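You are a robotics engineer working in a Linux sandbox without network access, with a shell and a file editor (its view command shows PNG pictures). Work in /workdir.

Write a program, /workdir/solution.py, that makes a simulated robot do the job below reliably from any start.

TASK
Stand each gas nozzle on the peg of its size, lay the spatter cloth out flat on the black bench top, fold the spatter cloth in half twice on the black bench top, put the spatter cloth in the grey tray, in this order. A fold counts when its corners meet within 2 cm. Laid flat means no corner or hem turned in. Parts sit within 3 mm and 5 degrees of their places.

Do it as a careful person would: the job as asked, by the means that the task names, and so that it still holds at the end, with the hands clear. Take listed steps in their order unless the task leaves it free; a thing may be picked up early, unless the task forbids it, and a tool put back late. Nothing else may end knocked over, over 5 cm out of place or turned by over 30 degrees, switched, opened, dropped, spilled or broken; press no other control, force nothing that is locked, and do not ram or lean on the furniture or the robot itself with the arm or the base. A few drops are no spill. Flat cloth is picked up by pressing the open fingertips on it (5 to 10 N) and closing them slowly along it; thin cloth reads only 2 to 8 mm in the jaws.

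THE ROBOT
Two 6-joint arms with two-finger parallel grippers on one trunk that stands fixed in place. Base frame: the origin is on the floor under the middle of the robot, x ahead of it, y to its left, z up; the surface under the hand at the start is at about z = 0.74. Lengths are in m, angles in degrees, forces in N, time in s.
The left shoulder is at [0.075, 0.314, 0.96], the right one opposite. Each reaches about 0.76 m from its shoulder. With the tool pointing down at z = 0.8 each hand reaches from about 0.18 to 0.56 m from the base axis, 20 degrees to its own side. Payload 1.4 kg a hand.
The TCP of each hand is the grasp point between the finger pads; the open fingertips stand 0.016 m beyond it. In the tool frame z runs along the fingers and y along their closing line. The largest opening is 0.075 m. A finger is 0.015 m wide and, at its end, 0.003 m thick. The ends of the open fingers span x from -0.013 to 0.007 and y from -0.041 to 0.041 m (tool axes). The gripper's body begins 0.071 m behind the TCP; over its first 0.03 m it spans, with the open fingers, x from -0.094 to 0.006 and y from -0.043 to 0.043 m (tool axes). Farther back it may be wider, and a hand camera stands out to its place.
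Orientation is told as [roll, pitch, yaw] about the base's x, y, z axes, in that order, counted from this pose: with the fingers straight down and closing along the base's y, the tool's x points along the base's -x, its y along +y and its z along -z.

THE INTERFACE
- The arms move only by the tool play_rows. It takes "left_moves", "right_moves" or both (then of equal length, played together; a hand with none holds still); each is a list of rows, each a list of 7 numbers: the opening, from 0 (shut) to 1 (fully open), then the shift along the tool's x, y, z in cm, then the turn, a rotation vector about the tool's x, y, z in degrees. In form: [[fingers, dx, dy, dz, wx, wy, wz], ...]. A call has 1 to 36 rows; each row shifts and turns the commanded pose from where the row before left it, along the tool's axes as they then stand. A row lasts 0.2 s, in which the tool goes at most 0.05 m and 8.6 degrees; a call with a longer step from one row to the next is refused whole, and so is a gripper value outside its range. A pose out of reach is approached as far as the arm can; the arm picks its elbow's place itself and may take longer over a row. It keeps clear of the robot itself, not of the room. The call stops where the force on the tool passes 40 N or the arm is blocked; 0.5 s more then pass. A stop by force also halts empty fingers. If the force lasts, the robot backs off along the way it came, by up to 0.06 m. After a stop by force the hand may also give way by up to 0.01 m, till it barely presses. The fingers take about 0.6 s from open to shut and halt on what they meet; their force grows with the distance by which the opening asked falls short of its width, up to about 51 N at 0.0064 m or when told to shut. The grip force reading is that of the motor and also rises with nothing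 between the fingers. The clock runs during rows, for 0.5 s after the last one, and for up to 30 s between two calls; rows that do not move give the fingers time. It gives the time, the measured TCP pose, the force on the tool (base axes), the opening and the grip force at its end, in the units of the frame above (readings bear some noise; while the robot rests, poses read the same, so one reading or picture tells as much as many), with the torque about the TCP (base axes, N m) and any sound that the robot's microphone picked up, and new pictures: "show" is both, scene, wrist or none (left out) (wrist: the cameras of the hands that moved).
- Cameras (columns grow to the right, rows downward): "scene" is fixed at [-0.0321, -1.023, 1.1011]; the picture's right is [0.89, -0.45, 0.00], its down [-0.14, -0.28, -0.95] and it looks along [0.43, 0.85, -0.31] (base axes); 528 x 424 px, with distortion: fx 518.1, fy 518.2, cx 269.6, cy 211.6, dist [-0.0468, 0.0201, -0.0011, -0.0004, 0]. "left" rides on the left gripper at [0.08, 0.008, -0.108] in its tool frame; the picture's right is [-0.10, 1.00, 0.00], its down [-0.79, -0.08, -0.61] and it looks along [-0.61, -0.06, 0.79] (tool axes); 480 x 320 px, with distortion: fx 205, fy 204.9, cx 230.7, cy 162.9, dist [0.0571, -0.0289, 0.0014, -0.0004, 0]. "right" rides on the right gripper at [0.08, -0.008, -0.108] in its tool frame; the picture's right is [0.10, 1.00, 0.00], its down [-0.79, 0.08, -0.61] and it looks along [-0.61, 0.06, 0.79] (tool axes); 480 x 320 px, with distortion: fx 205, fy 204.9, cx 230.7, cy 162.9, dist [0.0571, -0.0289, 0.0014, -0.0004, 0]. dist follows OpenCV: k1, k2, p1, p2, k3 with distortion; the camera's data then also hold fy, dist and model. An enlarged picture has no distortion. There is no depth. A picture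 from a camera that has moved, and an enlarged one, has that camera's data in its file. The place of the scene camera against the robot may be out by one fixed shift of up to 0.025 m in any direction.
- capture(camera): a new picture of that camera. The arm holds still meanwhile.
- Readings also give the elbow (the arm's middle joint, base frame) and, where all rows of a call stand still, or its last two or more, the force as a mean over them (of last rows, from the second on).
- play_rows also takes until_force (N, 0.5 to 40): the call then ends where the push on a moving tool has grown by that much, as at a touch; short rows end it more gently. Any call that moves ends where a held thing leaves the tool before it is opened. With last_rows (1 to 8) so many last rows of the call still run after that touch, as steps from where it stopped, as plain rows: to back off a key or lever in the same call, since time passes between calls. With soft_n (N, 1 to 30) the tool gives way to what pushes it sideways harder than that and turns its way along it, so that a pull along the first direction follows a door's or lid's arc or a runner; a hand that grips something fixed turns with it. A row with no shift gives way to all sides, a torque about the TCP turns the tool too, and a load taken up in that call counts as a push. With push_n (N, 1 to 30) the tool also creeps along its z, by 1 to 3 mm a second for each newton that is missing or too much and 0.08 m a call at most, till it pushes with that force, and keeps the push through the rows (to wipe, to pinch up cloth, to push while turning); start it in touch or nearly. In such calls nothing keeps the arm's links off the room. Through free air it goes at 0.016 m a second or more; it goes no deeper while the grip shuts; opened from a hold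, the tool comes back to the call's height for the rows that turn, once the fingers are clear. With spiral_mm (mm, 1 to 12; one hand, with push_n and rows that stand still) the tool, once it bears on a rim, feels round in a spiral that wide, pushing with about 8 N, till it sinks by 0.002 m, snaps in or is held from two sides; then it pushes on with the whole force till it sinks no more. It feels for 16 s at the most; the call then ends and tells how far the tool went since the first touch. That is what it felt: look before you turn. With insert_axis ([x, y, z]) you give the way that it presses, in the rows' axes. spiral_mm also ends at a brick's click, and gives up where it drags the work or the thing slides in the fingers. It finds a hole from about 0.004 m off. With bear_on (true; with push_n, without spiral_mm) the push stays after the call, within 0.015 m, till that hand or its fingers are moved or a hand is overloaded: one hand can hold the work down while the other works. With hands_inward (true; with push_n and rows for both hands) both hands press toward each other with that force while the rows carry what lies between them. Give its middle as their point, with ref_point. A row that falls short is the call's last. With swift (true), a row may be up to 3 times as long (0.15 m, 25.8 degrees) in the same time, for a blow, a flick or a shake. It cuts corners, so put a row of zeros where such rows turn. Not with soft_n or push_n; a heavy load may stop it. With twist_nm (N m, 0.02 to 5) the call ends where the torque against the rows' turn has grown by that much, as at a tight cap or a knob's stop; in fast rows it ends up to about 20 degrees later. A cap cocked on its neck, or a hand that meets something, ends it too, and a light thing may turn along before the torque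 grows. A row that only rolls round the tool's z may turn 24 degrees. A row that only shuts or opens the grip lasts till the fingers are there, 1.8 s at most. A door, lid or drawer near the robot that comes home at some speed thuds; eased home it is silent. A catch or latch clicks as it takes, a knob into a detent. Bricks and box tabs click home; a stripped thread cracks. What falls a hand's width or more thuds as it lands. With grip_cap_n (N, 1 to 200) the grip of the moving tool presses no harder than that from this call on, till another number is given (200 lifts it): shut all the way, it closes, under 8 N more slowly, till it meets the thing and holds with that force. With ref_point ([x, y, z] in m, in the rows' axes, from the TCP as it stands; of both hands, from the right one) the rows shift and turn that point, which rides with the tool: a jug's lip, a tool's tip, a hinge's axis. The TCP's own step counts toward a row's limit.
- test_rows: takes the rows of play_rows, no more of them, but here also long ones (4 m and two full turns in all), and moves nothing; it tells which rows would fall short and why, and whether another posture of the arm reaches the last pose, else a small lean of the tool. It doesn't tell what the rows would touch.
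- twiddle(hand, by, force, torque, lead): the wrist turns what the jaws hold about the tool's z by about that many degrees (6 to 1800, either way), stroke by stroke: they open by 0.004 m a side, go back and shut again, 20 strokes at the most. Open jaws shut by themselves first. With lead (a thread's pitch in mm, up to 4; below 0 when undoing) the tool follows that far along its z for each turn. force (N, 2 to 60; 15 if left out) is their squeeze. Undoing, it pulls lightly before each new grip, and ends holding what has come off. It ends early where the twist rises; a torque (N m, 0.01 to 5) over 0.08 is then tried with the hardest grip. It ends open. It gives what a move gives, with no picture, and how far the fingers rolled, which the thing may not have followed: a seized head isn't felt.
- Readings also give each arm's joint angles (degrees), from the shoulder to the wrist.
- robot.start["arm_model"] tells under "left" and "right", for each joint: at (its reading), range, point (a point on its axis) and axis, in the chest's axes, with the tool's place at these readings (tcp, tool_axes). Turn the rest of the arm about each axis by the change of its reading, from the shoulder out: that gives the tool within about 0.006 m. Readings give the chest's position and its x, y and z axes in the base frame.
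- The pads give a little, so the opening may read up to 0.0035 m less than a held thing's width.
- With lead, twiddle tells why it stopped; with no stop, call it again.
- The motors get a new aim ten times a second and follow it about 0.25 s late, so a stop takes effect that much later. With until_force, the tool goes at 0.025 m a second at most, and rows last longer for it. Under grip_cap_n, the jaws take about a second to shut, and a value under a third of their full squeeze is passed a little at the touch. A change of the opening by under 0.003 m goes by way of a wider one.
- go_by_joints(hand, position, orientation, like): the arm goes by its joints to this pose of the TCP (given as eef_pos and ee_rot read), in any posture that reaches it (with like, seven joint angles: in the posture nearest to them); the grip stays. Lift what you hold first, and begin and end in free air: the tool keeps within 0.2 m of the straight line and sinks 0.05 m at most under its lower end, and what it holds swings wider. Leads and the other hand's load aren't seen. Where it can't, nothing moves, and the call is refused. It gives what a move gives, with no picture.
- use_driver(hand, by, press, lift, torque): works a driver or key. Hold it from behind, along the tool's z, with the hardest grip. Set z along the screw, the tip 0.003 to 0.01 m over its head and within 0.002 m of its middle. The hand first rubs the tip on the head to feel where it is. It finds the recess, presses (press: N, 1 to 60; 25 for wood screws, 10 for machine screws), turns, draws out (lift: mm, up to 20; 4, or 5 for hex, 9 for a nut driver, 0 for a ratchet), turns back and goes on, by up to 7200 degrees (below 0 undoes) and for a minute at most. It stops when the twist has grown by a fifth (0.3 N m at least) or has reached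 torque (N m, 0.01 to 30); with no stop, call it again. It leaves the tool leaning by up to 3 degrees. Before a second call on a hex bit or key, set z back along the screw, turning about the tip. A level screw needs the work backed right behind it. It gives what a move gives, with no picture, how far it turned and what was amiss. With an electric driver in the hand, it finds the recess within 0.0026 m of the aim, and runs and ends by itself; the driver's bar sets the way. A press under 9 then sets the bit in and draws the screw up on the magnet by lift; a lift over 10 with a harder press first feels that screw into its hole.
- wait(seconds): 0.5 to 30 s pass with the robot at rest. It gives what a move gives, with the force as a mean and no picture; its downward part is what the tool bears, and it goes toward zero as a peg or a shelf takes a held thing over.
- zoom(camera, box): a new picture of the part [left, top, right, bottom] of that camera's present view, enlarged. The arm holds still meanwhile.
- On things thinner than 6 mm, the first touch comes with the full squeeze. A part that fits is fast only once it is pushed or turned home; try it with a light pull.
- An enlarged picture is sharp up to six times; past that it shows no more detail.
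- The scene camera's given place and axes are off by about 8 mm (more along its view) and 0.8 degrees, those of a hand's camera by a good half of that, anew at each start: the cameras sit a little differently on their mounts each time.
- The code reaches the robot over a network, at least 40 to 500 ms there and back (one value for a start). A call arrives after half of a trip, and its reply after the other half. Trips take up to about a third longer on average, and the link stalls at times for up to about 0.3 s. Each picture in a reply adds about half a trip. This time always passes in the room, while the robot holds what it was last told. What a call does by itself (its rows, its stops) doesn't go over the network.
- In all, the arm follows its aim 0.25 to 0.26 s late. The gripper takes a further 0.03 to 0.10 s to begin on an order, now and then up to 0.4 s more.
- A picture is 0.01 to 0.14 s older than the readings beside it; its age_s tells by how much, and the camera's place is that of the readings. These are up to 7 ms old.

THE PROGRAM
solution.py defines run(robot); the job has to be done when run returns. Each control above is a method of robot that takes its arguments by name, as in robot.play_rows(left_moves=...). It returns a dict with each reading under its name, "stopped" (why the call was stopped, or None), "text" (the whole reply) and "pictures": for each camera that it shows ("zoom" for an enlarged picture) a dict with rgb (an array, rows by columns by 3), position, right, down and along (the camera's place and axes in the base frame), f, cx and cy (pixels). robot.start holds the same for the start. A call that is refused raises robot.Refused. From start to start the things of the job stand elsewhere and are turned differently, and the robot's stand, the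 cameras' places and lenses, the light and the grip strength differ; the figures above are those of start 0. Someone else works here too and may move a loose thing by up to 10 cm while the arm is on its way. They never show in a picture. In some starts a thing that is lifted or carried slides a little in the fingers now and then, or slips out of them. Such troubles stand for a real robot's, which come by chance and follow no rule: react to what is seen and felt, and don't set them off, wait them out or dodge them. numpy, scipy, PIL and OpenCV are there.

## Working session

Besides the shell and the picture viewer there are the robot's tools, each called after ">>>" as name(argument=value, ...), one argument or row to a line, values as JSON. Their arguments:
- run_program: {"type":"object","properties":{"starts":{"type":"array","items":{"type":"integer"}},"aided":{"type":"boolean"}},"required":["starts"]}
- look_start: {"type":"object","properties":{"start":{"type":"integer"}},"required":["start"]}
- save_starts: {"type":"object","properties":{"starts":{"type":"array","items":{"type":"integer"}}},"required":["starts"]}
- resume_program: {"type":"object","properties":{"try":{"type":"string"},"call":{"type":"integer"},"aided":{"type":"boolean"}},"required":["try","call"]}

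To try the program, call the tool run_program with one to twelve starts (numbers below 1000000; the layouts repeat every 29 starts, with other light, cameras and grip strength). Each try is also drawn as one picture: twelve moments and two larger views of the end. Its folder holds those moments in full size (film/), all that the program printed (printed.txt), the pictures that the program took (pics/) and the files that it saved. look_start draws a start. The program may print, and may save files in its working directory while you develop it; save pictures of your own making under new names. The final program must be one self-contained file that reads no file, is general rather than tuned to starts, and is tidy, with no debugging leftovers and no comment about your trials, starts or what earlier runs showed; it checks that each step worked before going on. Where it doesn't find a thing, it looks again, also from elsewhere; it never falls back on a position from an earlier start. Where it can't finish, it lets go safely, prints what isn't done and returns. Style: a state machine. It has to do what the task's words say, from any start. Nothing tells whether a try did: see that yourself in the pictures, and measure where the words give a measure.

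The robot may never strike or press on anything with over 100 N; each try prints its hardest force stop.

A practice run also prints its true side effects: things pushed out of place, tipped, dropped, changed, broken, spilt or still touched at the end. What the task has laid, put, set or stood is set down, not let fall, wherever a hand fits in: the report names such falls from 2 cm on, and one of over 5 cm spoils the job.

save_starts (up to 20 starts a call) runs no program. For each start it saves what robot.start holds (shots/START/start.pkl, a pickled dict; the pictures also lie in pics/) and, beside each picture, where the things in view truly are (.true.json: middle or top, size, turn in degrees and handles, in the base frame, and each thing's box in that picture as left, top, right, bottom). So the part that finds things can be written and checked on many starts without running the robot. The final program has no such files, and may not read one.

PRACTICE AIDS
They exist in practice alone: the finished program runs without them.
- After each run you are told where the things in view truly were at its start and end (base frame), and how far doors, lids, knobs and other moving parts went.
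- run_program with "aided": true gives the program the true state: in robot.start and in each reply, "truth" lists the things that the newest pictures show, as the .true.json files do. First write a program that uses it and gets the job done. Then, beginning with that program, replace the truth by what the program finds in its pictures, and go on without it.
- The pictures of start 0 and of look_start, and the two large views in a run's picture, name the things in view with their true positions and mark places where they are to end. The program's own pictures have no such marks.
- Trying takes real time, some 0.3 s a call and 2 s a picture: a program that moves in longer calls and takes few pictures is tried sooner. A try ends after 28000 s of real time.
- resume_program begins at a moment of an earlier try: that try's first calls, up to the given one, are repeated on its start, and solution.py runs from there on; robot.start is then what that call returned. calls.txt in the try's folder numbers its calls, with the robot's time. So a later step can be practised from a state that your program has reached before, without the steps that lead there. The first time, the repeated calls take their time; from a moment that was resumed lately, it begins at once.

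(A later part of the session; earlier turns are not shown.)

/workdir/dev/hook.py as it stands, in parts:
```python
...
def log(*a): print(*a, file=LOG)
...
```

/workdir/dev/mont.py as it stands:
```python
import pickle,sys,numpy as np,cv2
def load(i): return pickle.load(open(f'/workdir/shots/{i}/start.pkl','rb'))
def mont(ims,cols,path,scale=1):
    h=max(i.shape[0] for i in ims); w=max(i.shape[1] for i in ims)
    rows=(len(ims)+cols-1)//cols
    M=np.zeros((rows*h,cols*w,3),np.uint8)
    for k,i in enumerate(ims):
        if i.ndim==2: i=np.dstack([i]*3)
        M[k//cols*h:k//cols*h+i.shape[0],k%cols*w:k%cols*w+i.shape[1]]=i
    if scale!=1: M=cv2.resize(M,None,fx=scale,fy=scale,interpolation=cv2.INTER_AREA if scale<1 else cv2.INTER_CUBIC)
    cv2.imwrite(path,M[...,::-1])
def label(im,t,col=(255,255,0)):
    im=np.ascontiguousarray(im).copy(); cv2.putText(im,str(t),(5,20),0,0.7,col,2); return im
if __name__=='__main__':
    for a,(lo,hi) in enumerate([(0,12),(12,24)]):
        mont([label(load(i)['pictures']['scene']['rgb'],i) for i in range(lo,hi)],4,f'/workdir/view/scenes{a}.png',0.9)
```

```bash
cd /workdir; cat dev/pk.py | head -30; python dev/pk.py a 3 1.0 '076_start3=#45' '081_start3=#42,76' '076_start6=#52,102,147' '081_start6=#42' '081_start21=#48' '081_start1=#46'
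```

```text
#!/usr/bin/env python3
# pk.py out cols scale run:idx,idx,... (indices into log.pkl pictures, negative ok; 'all' or a:b)
import sys,pickle,cv2,glob
sys.path.insert(0,'/workdir/dev')
from mont import mont,label
out,cols,sc=sys.argv[1],int(sys.argv[2]),float(sys.argv[3]); ims=[]
for a in sys.argv[4:]:
    run,sel=a.split('=')
    P=pickle.load(open(f'/workdir/runs/{run}/log.pkl','rb'))
    if ':' in sel: lo,hi=sel.split(':'); S=P[int(lo or 0):int(hi) if hi else None]
    elif sel[0]=='#': S=[p for p in P if p['n'] in map(int,sel[1:].split(','))]
    else: S=[P[int(i)] for i in sel.split(',')]
    for p in S:
        im=p['rgb']
        if im.shape[0]!=320: im=cv2.resize(im,(int(im.shape[1]*320/im.shape[0]),320),interpolation=cv2.INTER_AREA)
        ims.append(label(im.copy(),f"{run.split('start')[-1]} #{p['n']} {p['cam'][0]}"))
mont(ims,cols,f'/workdir/view/{out}.png',sc)
```

View /workdir/view/a.png

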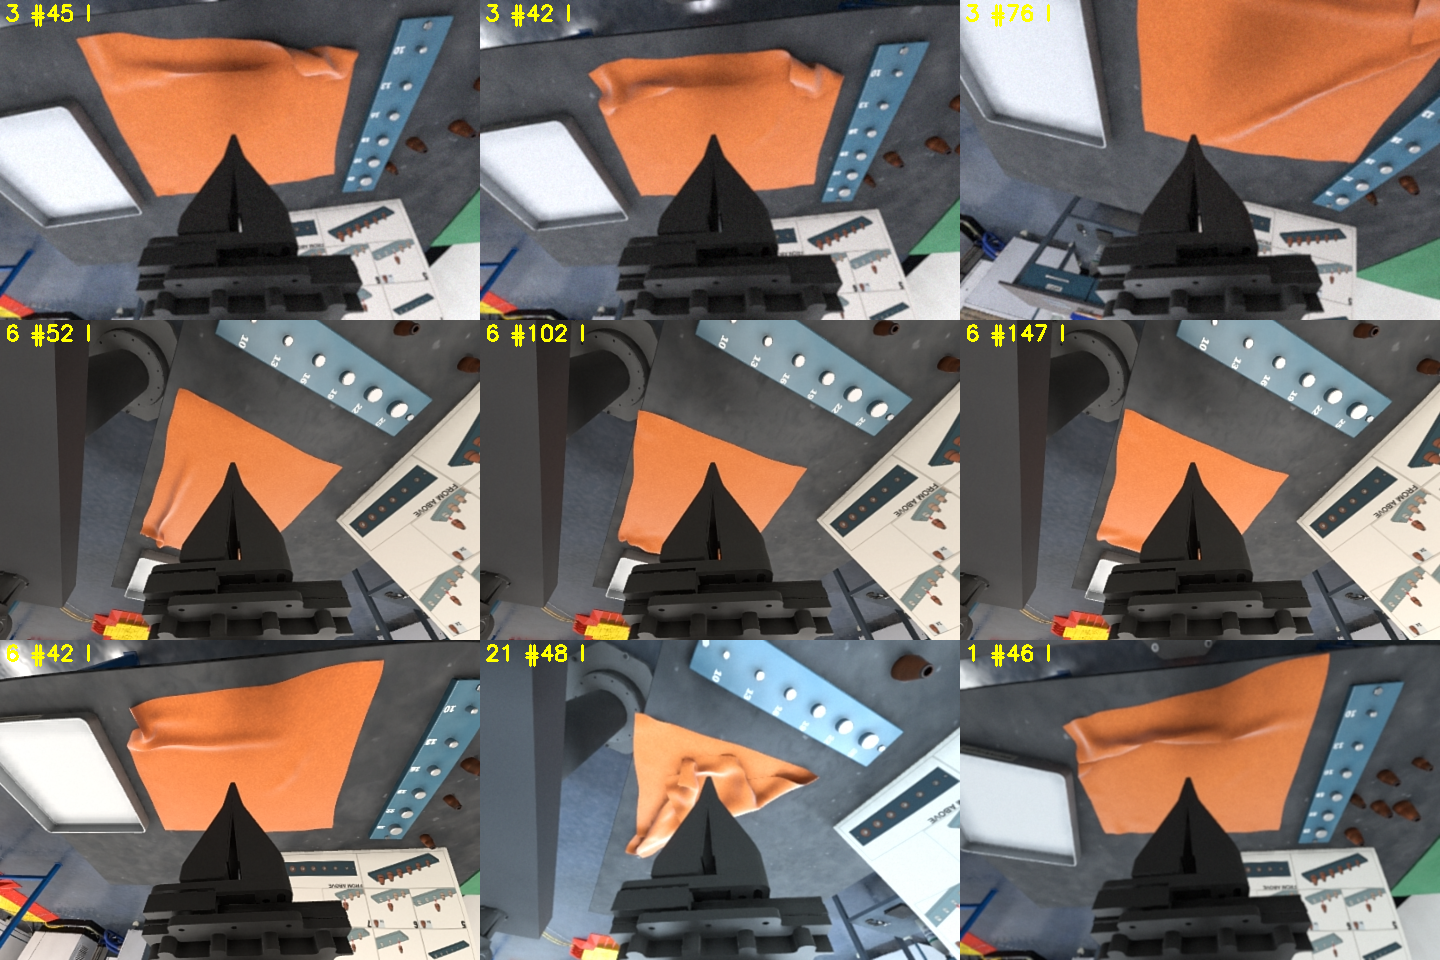

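```bash
cd /workdir; ls runs/081_start3 runs/081_start3/pics | head -40 | tr '\n' ' '; echo; cat runs/081_start3/log.txt 2>/dev/null | head -30 | cut -c1-220; python - <<'E'
import pickle
P=pickle.load(open('/workdir/runs/081_start3/log.pkl','rb'))
print([(p['n'],p['cam'][0]) for p in P][:20])
E
python dev/pk.py a 3 1.0 '081_start3=0:9'
```

```text
runs/081_start3: calls.txt film film.png log.pkl log.txt pics printed.txt solution.py  runs/081_start3/pics: 000_left.json 000_left.png 000_right.json 000_right.png 000_scene.json 000_scene.png 001_left.json 001_left.png 002_right.json 002_right.png 005_right.json 005_right.png 009_left.json 009_left.png 013_zoom.json 013_zoom.png 022_right.json 022_right.png 024_right.json 024_right.png 028_zoom.json 028_zoom.png 053_left.json 053_left.png 054_scene.json 054_scene.png 056_zoom.json 056_zoom.png 057_zoom.json 
#1 t=0.0 capture {'camera': 'left'}
#2 t=0.0 capture {'camera': 'right'}
#3 t=1.7 play_rows {'left_moves': 4} | l [0.2325, 0.4862, 0.9657] [1.7, -0.9, 27.7] F[-0.4, 0.5, 0.7] w0.075 0.1
#4 t=4.7 play_rows {'right_moves': 12} | r [0.3763, -0.1992, 1.0077] [1.0, 1.4, -76.7] F[-0.9, 0.0, -1.6] w0.0 36.0
#5 t=4.7 capture {'camera': 'right'}
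#6 t=7.1 play_rows {'right_moves': 8} | r [0.2297, -0.4806, 0.9617] [1.5, -0.9, -22.9] F[0.4, 0.2, -0.2] w0.0747 0.0
#7 t=9.7 play_rows {'left_moves': 10} | l [0.2995, 0.083, 0.9901] [-0.1, -0.1, 2.9] F[-2.6, 3.0, -1.2] w0.0 36.4
#8 t=9.7 capture {'camera': 'left'}
#9 t=11.9 play_rows {'right_moves': 7} | r [0.3803, -0.222, 0.9018] [2.6, -0.8, 3.3] F[-1.9, -1.3, -0.7] w0.0447 0.1
#10 t=14.4 play_rows {'left_moves': 8} | l [0.493, 0.0475, 0.8367] [0.5, -10.0, -35.3] F[-0.5, 0.1, 0.6] w0.0445 0.0
#11 t=14.4 zoom {'camera': 'left', 'box': [69, 16, 330, 190]}
#12 t=16.2 play_rows {'left_moves': 2} | l [0.4847, 0.0687, 0.8034] [0.1, -5.6, -31.9] F[-4.9, 2.6, 0.1] w0.0445 0.1
#13 t=17.1 play_rows {'left_moves': 2} | l [0.4857, 0.0731, 0.7751] [0.1, -5.5, -31.3] F[0.8, -0.8, 1.2] w0.0445 0.0
#14 t=17.9 play_rows {'left_moves': 1} | l [0.4848, 0.075, 0.7736] [0.4, -5.1, -31.3] F[0.3, 0.6, 0.7] w0.0445 0.1
#15 t=20.9 play_rows {'left_moves': 12} | l [0.4849, 0.0747, 0.7591] [0.4, -5.1, -31.3] F[-1.5, 0.3, 7.6] w0.0445 0.0
#16 t=31.3 play_rows {'left_moves': 12} | l [0.4844, 0.0773, 0.7589] [0.7, -4.5, -31.4] F[-1.6, 0.5, 8.3] w0.0019 51.7
#17 t=32.5 play_rows {'left_moves': 3} | l [0.4845, 0.0768, 0.7608] [0.8, -4.7, -31.4] F[-0.4, 0.2, 3.2] w0.0019 52.3
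#17 pinch [('l', 1.9)]
   tips off [[-1, 2, 2]]
#18 t=32.5 capture {'camera': 'right'}
#19 t=34.2 play_rows {'left_moves': 5} | l [0.4953, 0.1055, 0.7947] [0.8, -3.1, -31.2] F[-1.6, 0.1, -1.1] w0.0019 52.3
#20 t=34.2 capture {'camera': 'right'}
#21 t=36.4 play_rows {'left_moves': 7} | l [0.4273, 0.1771, 0.8814] [0.4, -1.5, -15.2] F[-0.4, -0.4, 0.4] w0.0019 52.4
#22 t=38.0 play_rows {'right_moves': 5} | r [0.3959, -0.117, 0.8359] [2.7, -0.6, 9.5] F[-2.0, -0.4, 0.5] w0.0447 0.1
#23 t=38.0 zoom {'camera': 'right', 'box': [49, 0, 339, 192]}
#24 t=39.1 play_rows {'right_moves': 2} | r [0.3959, -0.1107, 0.7985] [2.6, -0.3, 14.3] F[0.4, -1.0, -0.1] w0.0447 0.0
#25 t=40.1 play_rows {'right_moves': 2} | r [0.3962, -0.1091, 0.7708] [2.4, -0.7, 14.8] F[0.9, 0.0, 1.0] w0.0447 0.0
#26 t=40.9 play_rows {'right_moves': 1} | r [0.3952, -0.1099, 0.7697] [2.4, -0.6, 15.4] F[0.0, 0.9, 0.7] w0.0447 0.0
#27 t=43.9 play_rows {'right_moves': 12} | r [0.3962, -0.1111, 0.7573] [2.3, -0.6, 15.2] F[0.8, 1.7, 9.9] w0.0445 0.1
#28 t=45.1 play_rows {'right_moves': 3} | r [0.396, -0.1107, 0.7572] [2.1, -0.6, 15.2] F[-1.1, -0.8, 8.1] w0.0445 0.0
[(1, 'l'), (2, 'r'), (5, 'r'), (8, 'l'), (11, 'l'), (18, 'r'), (20, 'r'), (23, 'r'), (42, 'l'), (43, 's'), (45, 'l'), (46, 'r'), (60, 'l'), (61, 'r'), (72, 'l'), (74, 'l'), (76, 'l'), (77, 's'), (79, 'l'), (80, 'r')]
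```

View /workdir/view/a.png

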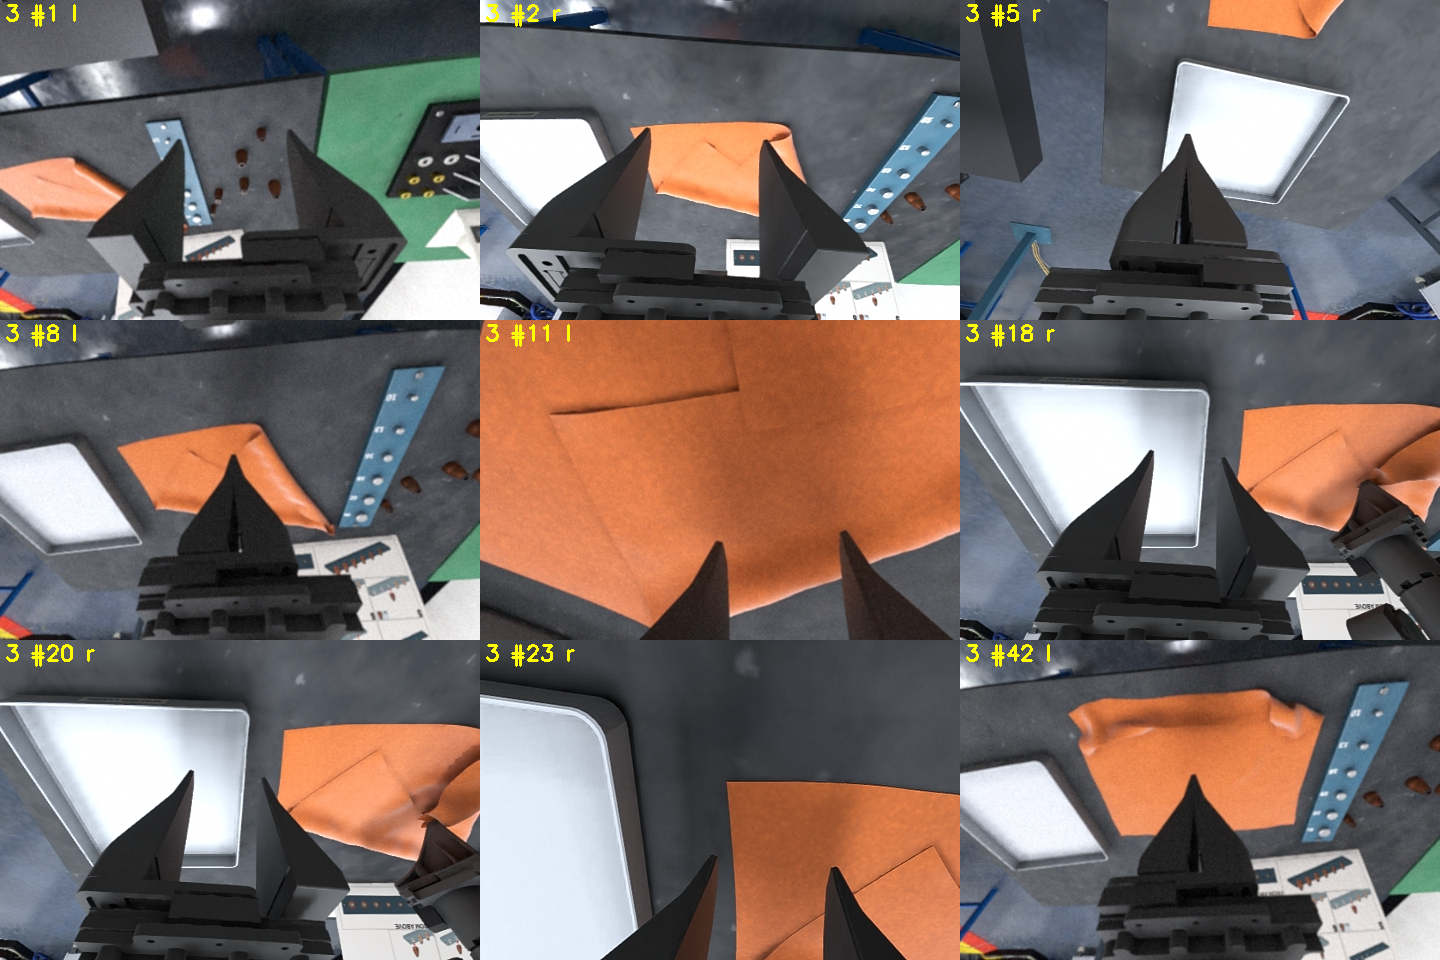

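```bash
cd /workdir; cp -r src /tmp/src_c15; cat src/30_arm.py
```

```text
# ---------------------------------------------------------------- arms

class Chain:
    """The kinematics of one arm."""

    def __init__(self, model, chest):
        self.moving = [k for k, axis in enumerate(model['axis']) if length(axis) > 0.5]
        self.rest = np.radians(model['at'])[self.moving]
        self.low, self.high = np.radians(model['range'])[self.moving].T
        self.points = np.array(model['point'])[self.moving] + chest
        self.axes = np.array([unit(model['axis'][k]) for k in self.moving])
        self.tcp = np.array(model['tcp']) + chest
        self.tool = Rotation.from_matrix(np.array(model['tool_axes']).T).as_matrix()
        self.shoulder = self.points[0]

    def forward(self, joints):
        R, t, axes, points = np.eye(3), np.zeros(3), [], []
        for axis, point, angle in zip(self.axes, self.points, joints - self.rest):
            axes.append(R @ axis)
            points.append(R @ point + t)
            step = turn(axis * angle)
            R, t = R @ step, t + R @ (point - step @ point)
        p = R @ self.tcp + t
        return p, R @ self.tool, np.vstack([np.cross(axes, p - np.array(points)).T, np.array(axes).T])

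    def solve(self, p, R):
        """Joint angles for this pose and whether they reach it."""
        azimuth = heading(p - self.shoulder)
        swing = np.radians([azimuth, azimuth - heading(np.cross(R[:, 1], UP))])
        joints = np.radians([0.0, 30.0, 90.0, 50.0, 90.0, 0.0])
        joints[0] = swing[0] * self.axes[0, 2]
        joints[5] = swing[1] * self.axes[0, 2]
        previous = np.inf
        for count in range(25):
            now, axes, jacobian = self.forward(joints)
            error = np.r_[p - now, 0.2 * cv2.Rodrigues(R @ axes.T)[0].ravel()]
            if length(error) < 5e-4 or (count > 5 and length(error) > 0.97 * previous):
                break
            previous = length(error)
            jacobian[3:] *= 0.2
            step = np.linalg.solve(jacobian.T @ jacobian + 2e-5 * np.eye(6), jacobian.T @ error)
            joints = np.clip(joints + step * min(1.0, 0.5 / np.abs(step).max()), self.low, self.high)
        return joints, length(error) < 5e-4


def tips_at(place, height, R):
    """The TCP pose that puts the fingertips this high over a place on the bench."""
    return at(place, BENCH + height) - R[:, 2] * TIP, R


def clear_of_stand(eye, place):
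    """Whether the robot's stand leaves the view of this place on the bench free."""
    share = (STAND[1] - BENCH) / max(eye[2] - BENCH, 0.01)
    return place[0] + (eye[0] - place[0]) * share > STAND[0]


def rolling_axis(R):
    """The level axis about which a turn raises one fingertip against the other."""
    return unit(np.cross(R[:, 1], UP))


def row_count(shift, swing, step):
    return int(max(1, np.ceil(length(shift) / step), np.ceil(np.degrees(length(swing)) / 7.5)))


class Arm:
    """One arm with its camera. Poses are the true ones, as far as they are known."""

    SIGMA = np.r_[[0.02] * 6, [0.004] * 3, [0.025] * 3, [0.001] * 3, [0.012] * 3]
    STIFFNESS = np.array([80.0, 80.0, 80.0, 10.0, 10.0, 10.0])  # of the joints, N m per radian

    def __init__(self, link, name):
        start = link.robot.start
        self.link, self.name = link, name
        self.side = 1 if name == 'left' else -1
        self.chain = Chain(link.model[name], np.array(start['chest position']))
        self.grip = min(1.0, self.width / FULL_OPENING)
        self.offsets = np.zeros(len(self.SIGMA))  # of the joints, in base axes, in tool axes
        self.shift = np.zeros(3)  # of the fingers against the camera
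        self.roll = 0.0  # at which both fingertips last bore alike
        p, R = self.reading()
        self.lens = View(link.picture(name))
        self.mount_p, self.mount_R = R.T @ (self.lens.p - p), R.T @ self.lens.R

    def value(self, key):
        return self.link.reading[f'{self.name}_{key}']

    @property
    def width(self):
        return self.value('gripper_width')

    def reading(self):
        return np.array(self.value('eef_pos')), from_angles(*self.value('ee_rot'))

    def joints(self):
        return np.radians(self.value('joint angles'))[self.chain.moving]

    def error_basis(self, joints):
        _, R, jacobian = self.chain.forward(joints)
        return np.hstack([jacobian, np.eye(6), np.kron(np.eye(2), R)])

    def pose(self):
        p, R = self.reading()
        error = self.error_basis(self.joints()) @ self.offsets
        return p + error[:3], turn(error[3:]) @ R

    def as_read(self, p, R):
        error = self.error_basis(self.chain.solve(p, R)[0]) @ self.offsets
        return p - error[:3], turn(-error[3:]) @ R

    def reaches(self, p, R):
        """Whether the pose lies in reach with some room to every limit."""
        chain = self.chain
        joints, solved = chain.solve(np.asarray(p, float), R)
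        if solved:
            joints, solved = chain.solve(*self.as_read(p, R))
        room = np.minimum(joints - chain.low, chain.high - joints).min()
        return solved and room > np.radians(4) and joints[2] > np.radians(36)

    def tips(self):
        p, R = self.pose()
        return p + R[:, 2] * TIP

    def camera(self):
        p, R = self.pose()
        return p + R @ (self.mount_p - self.shift)

    def bodies(self):
        """Convex pieces that cover the gripper and its camera."""
        p, R = self.pose()
        wrist = np.array(list(itertools.product((-0.1, 0.11), (-0.06, 0.06), (-0.06, -0.2))))
        return [body @ R.T + p for body in gripper_bodies(self.width) + [wrist]]

    def yielding(self, force):
        """The change of the command that makes the tool press down where it stands."""
        jacobian = self.chain.forward(self.joints())[2]
        return -force * (jacobian / self.STIFFNESS) @ jacobian[2]

    def tip_moment(self):
        """The torque that tells which fingertip bears more."""
        R = self.pose()[1]
        moment = np.array(self.value('moment')) - np.cross(R[:, 2] * TIP, self.value('ft_force'))
        return float(moment @ rolling_axis(R))

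    def rows(self, path, step=0.04, counts=None):
        """Rows through the poses (p, R, grip) of a path; counts fixes the rows of each leg."""
        rows, (p, R) = [], self.reading()
        for leg, (goal_p, goal_R, grip) in enumerate(path):
            goal_p, goal_R = self.as_read(np.asarray(goal_p, float), goal_R)
            swing = turn_vector(R.T @ goal_R)
            number = counts[leg] if counts else row_count(goal_p - p, swing, step)
            for k in range(number):
                shift = (R @ turn(swing * k / number)).T @ (goal_p - p) * 100 / number
                rows.append([grip, *shift, *np.degrees(swing / number)])
            p, R = goal_p, goal_R
        return rows

    def play(self, rows, **options):
        return self.link.play({self: rows}, **options)

    def move(self, p, R=None, grip=None, step=0.04, within=0.012, tries=3):
        """Goes straight to a pose, and on until it is there; tells whether it got there."""
        R = self.pose()[1] if R is None else R
        grip = self.grip if grip is None else grip
        for _ in range(tries):
            self.play(self.rows([(p, R, grip)], step))
            now_p, now_R = self.pose()
            if length(now_p - p) < within and length(turn_vector(now_R.T @ R)) < 0.02 + 3 * within:
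                return True
        return False

    def travel(self, p, R, grip=None, height=0.87):
        """Goes to a pose in free air, by way of a safe height."""
        grip = self.grip if grip is None else grip
        now_p, now_R = self.pose()
        path = []
        if now_p[2] < height - 0.015:
            path.append((at(now_p, height), now_R, self.grip))
        if now_p[0] < 0.27 and abs(now_p[1]) < 0.3 and length((p - now_p)[:2]) > 0.1:
            path.append(([0.29, now_p[1], max(height, now_p[2])], now_R, self.grip))
        start_yaw, end_yaw = (heading(np.cross(axes[:, 1], UP)) for axes in (now_R, R))
        if abs(start_yaw - end_yaw) > 120:
            middle = at((now_p + p) / 2, max(height, (now_p[2] + p[2]) / 2))
            path.append((middle, pointing((start_yaw + end_yaw) / 2, 10), grip))
        if p[2] < height - 0.015:
            path.append((at(p, height), R, grip))
        self.play(self.rows(path + [(p, R, grip)], 0.045))
        return length(self.pose()[0] - p) < 0.012 or self.move(p, R, grip, tries=2)

    def set_grip(self, opening, **options):
        return self.play([[opening / FULL_OPENING, 0, 0, 0, 0, 0, 0]], **options)

    def park(self):
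        place = at(self.chain.shoulder + [0.17, 0.18 * self.side, 0], 0.96)
        if length(self.pose()[0] - place) > 0.03:
            self.travel(place, pointing(25 * self.side), 1.0, height=0.9)

    def leaning(self, p, R, lean):
        """The axes R leant away from the shoulder, which lengthens the reach."""
        outward = unit(at(p - self.chain.shoulder, 0))
        return turn(np.cross(outward, UP) * np.radians(lean)) @ R

    def eased(self, p, R):
        """The pose leant about its fingertips as little as the reach asks."""
        tips = p + R[:, 2] * TIP
        for lean in range(0, 61, 3):
            axes = self.leaning(tips, R, lean)
            if self.reaches(tips - axes[:, 2] * TIP, axes):
                return tips - axes[:, 2] * TIP, axes
        return p, R

    def viewpoint(self, target, distance, yaw, lowest=0.86):
        """A pose in reach from which the camera sees the target above the fingers."""
        sight = self.mount_p + self.mount_R @ unit([0.0, -0.42, 1.0]) * distance
        options = [(lean, off) for lean in (0, 8, 16, 24, 32, 40, 48, -10)
                   for off in (0, 15, -15, 30, -30, 50, -50)]
        for lean, off in sorted(options, key=lambda o: abs(o[0]) + 0.6 * abs(o[1])):
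            R = self.leaning(target, pointing(yaw + off), lean)
            p = target - R @ sight
            p = at(p, max(p[2], lowest))
            if self.reaches(p, R):
                return p, R
        return None

    def look_at(self, target, distance, yaw):
        pose = self.viewpoint(target, distance, yaw)
        if pose is None:
            return None
        self.travel(*pose, grip=1.0)
        return self.look()

    def tilt_for(self, place, height, yaw, least=0):
        """The least forward tilt with which the fingertips reach this high over the place."""
        for tilt in range(least, 81, 5):
            if self.reaches(*tips_at(place, height, pointing(yaw, tilt))):
                return tilt
        raise Trouble(f'the {self.name} hand does not reach the cloth')

    def tilted(self, place, yaw, least=0):
        """The least tilted axes with a level closing line for work at a place on the bench."""
        return pointing(yaw, max(self.tilt_for(place, height, yaw, least) for height in (0.0, 0.08)))

    def stretched(self, place, height, R):
        """The pose with the fingertips over the place, leant as far as the reach asks."""
        for lean in range(0, 81, 4):
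            pose = tips_at(place, height, self.leaning(at(place, 0), R, lean))
            if self.reaches(*pose):
                return pose
        raise Trouble(f'the {self.name} hand does not reach far enough')

    def reach_out(self, p, yaw, grip=1.0):
        self.travel(*self.stretched(p, p[2] - BENCH - TIP, pointing(yaw)), grip=grip)

    def look_from(self, p, yaw, grip=1.0):
        self.reach_out(p, yaw, grip)
        return self.look()

    def look(self, around=None, margin=0.0):
        """A picture, enlarged to the given points if there are any."""
        box = None
        if around is not None:
            lens = copy.copy(self.lens)
            lens.p, lens.R = self.camera(), self.pose()[1] @ self.mount_R
            pixels = np.clip(lens.pixels(around), 0, lens.size)
            pad = 2 * margin * lens.f / max(0.08, lens.local(around)[:, 2].mean())
            size = lens.size * np.clip(((np.ptp(pixels, axis=0) + pad) / lens.size).max(), 0.2, 0.9)
            corner = np.clip((pixels.min(0) + pixels.max(0) - size) / 2, 0, lens.size - size)
            box = [int(value) for value in (*corner, *(corner + size))]
        view = View(self.link.picture(self.name, box))
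        view.read_R = view.R @ self.mount_R.T
        view.read_p = view.p - view.read_R @ self.mount_p
        view.arm, view.basis, view.opening = self, self.error_basis(self.joints()), self.width
        return self.placed(view)

    def placed(self, view):
        """The view with its camera where it is now believed to have been."""
        error = view.basis @ self.offsets
        view.tool_p, view.tool_R = view.read_p + error[:3], turn(error[3:]) @ view.read_R
        view.p = view.tool_p + view.tool_R @ (self.mount_p - self.shift)
        view.R = view.tool_R @ self.mount_R
        view.hidden = np.zeros_like(view.hidden)
        for body in gripper_bodies(view.opening):
            view.hide(body @ view.tool_R.T + view.tool_p)
        return view

    def find_fingers(self, views):
        """Measures how the camera sits on its mount from views with the fingers open."""
        light = np.mean([view.light for view in views], axis=0)
        shift, share = finger_shift(views[0], light, self.mount_R.T, -self.mount_R.T @ self.mount_p,
                                    views[0].opening)
        if share > 0.6:
            self.shift = shift
        return share > 0.6


class Link:
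    """The calls to the robot and its latest readings."""

    def __init__(self, robot):
        self.robot, self.reading = robot, robot.start
        self.model = robot.start['arm_model']

    def picture(self, camera, box=None):
        if box is None:
            return self.robot.capture(camera=camera)['pictures'][camera]
        return self.robot.zoom(camera=camera, box=box)['pictures']['zoom']

    def play(self, moves, **options):
        """Plays the rows of one or both arms; tells why they were stopped, if they were."""
        for first in range(0, len(next(iter(moves.values()))), 36):
            part = {arm: [[float(value) for value in row] for row in rows[first:first + 36]]
                    for arm, rows in moves.items()}
            self.reading = self.robot.play_rows(
                **{f'{arm.name}_moves': rows for arm, rows in part.items()}, **options)
            for arm, rows in part.items():
                arm.grip = rows[-1][0]
            if self.reading['stopped']:
                return self.reading['stopped']
        return None

    def wait(self, seconds):
        self.reading = self.robot.wait(seconds=seconds)


class Calibration:
    """Estimates the strip's place and both arms' offsets from all views of the strip."""

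    LOOSENESS = np.diag(np.r_[[0.0012] * 3, [0.004] * 3] ** 2)

    def __init__(self, arms, strip):
        self.arms, self.first, self.strip = arms, strip, strip
        self.equations = []

    def add(self, view, fit):
        self.add_all([(view, fit)])

    def add_all(self, sightings):
        """Takes in fits of the strip to views that their arms have just placed."""
        self.equations += [self.equation(view, fit) for view, fit in sightings]
        sigma = np.r_[Arm.SIGMA, Arm.SIGMA, 0.05, 0.05, 0.2]
        matrix = np.diag(sigma ** -2) + sum(a.T @ w @ a for a, w, _ in self.equations)
        state = np.linalg.solve(matrix, sum(a.T @ w @ b for a, w, b in self.equations))
        for arm, offsets in zip(self.arms, state[:-3].reshape(2, -1)):
            arm.offsets = offsets
        self.strip = Strip(*(self.first.pose + state[-3:]))

    def equation(self, view, fit):
        arm, count = view.arm, len(Arm.SIGMA)
        to_tool = lever(view.tool_p - view.p)
        from_tool = np.linalg.inv(to_tool)
        information = from_tool.T @ fit.information @ from_tool
        information = np.linalg.solve(np.eye(6) + information @ self.LOOSENESS, information)
        sliding = lever(view.tool_p - self.strip.p)[:, [0, 1, 5]]
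        row = np.zeros((6, 2 * count + 3))
        row[:, count * self.arms.index(arm):][:, :count] = view.basis
        row[:, -3:] = -sliding
        seen = (to_tool @ fit.x + view.basis @ arm.offsets
                - sliding @ (self.strip.pose - self.first.pose))
        return row, information, seen
```

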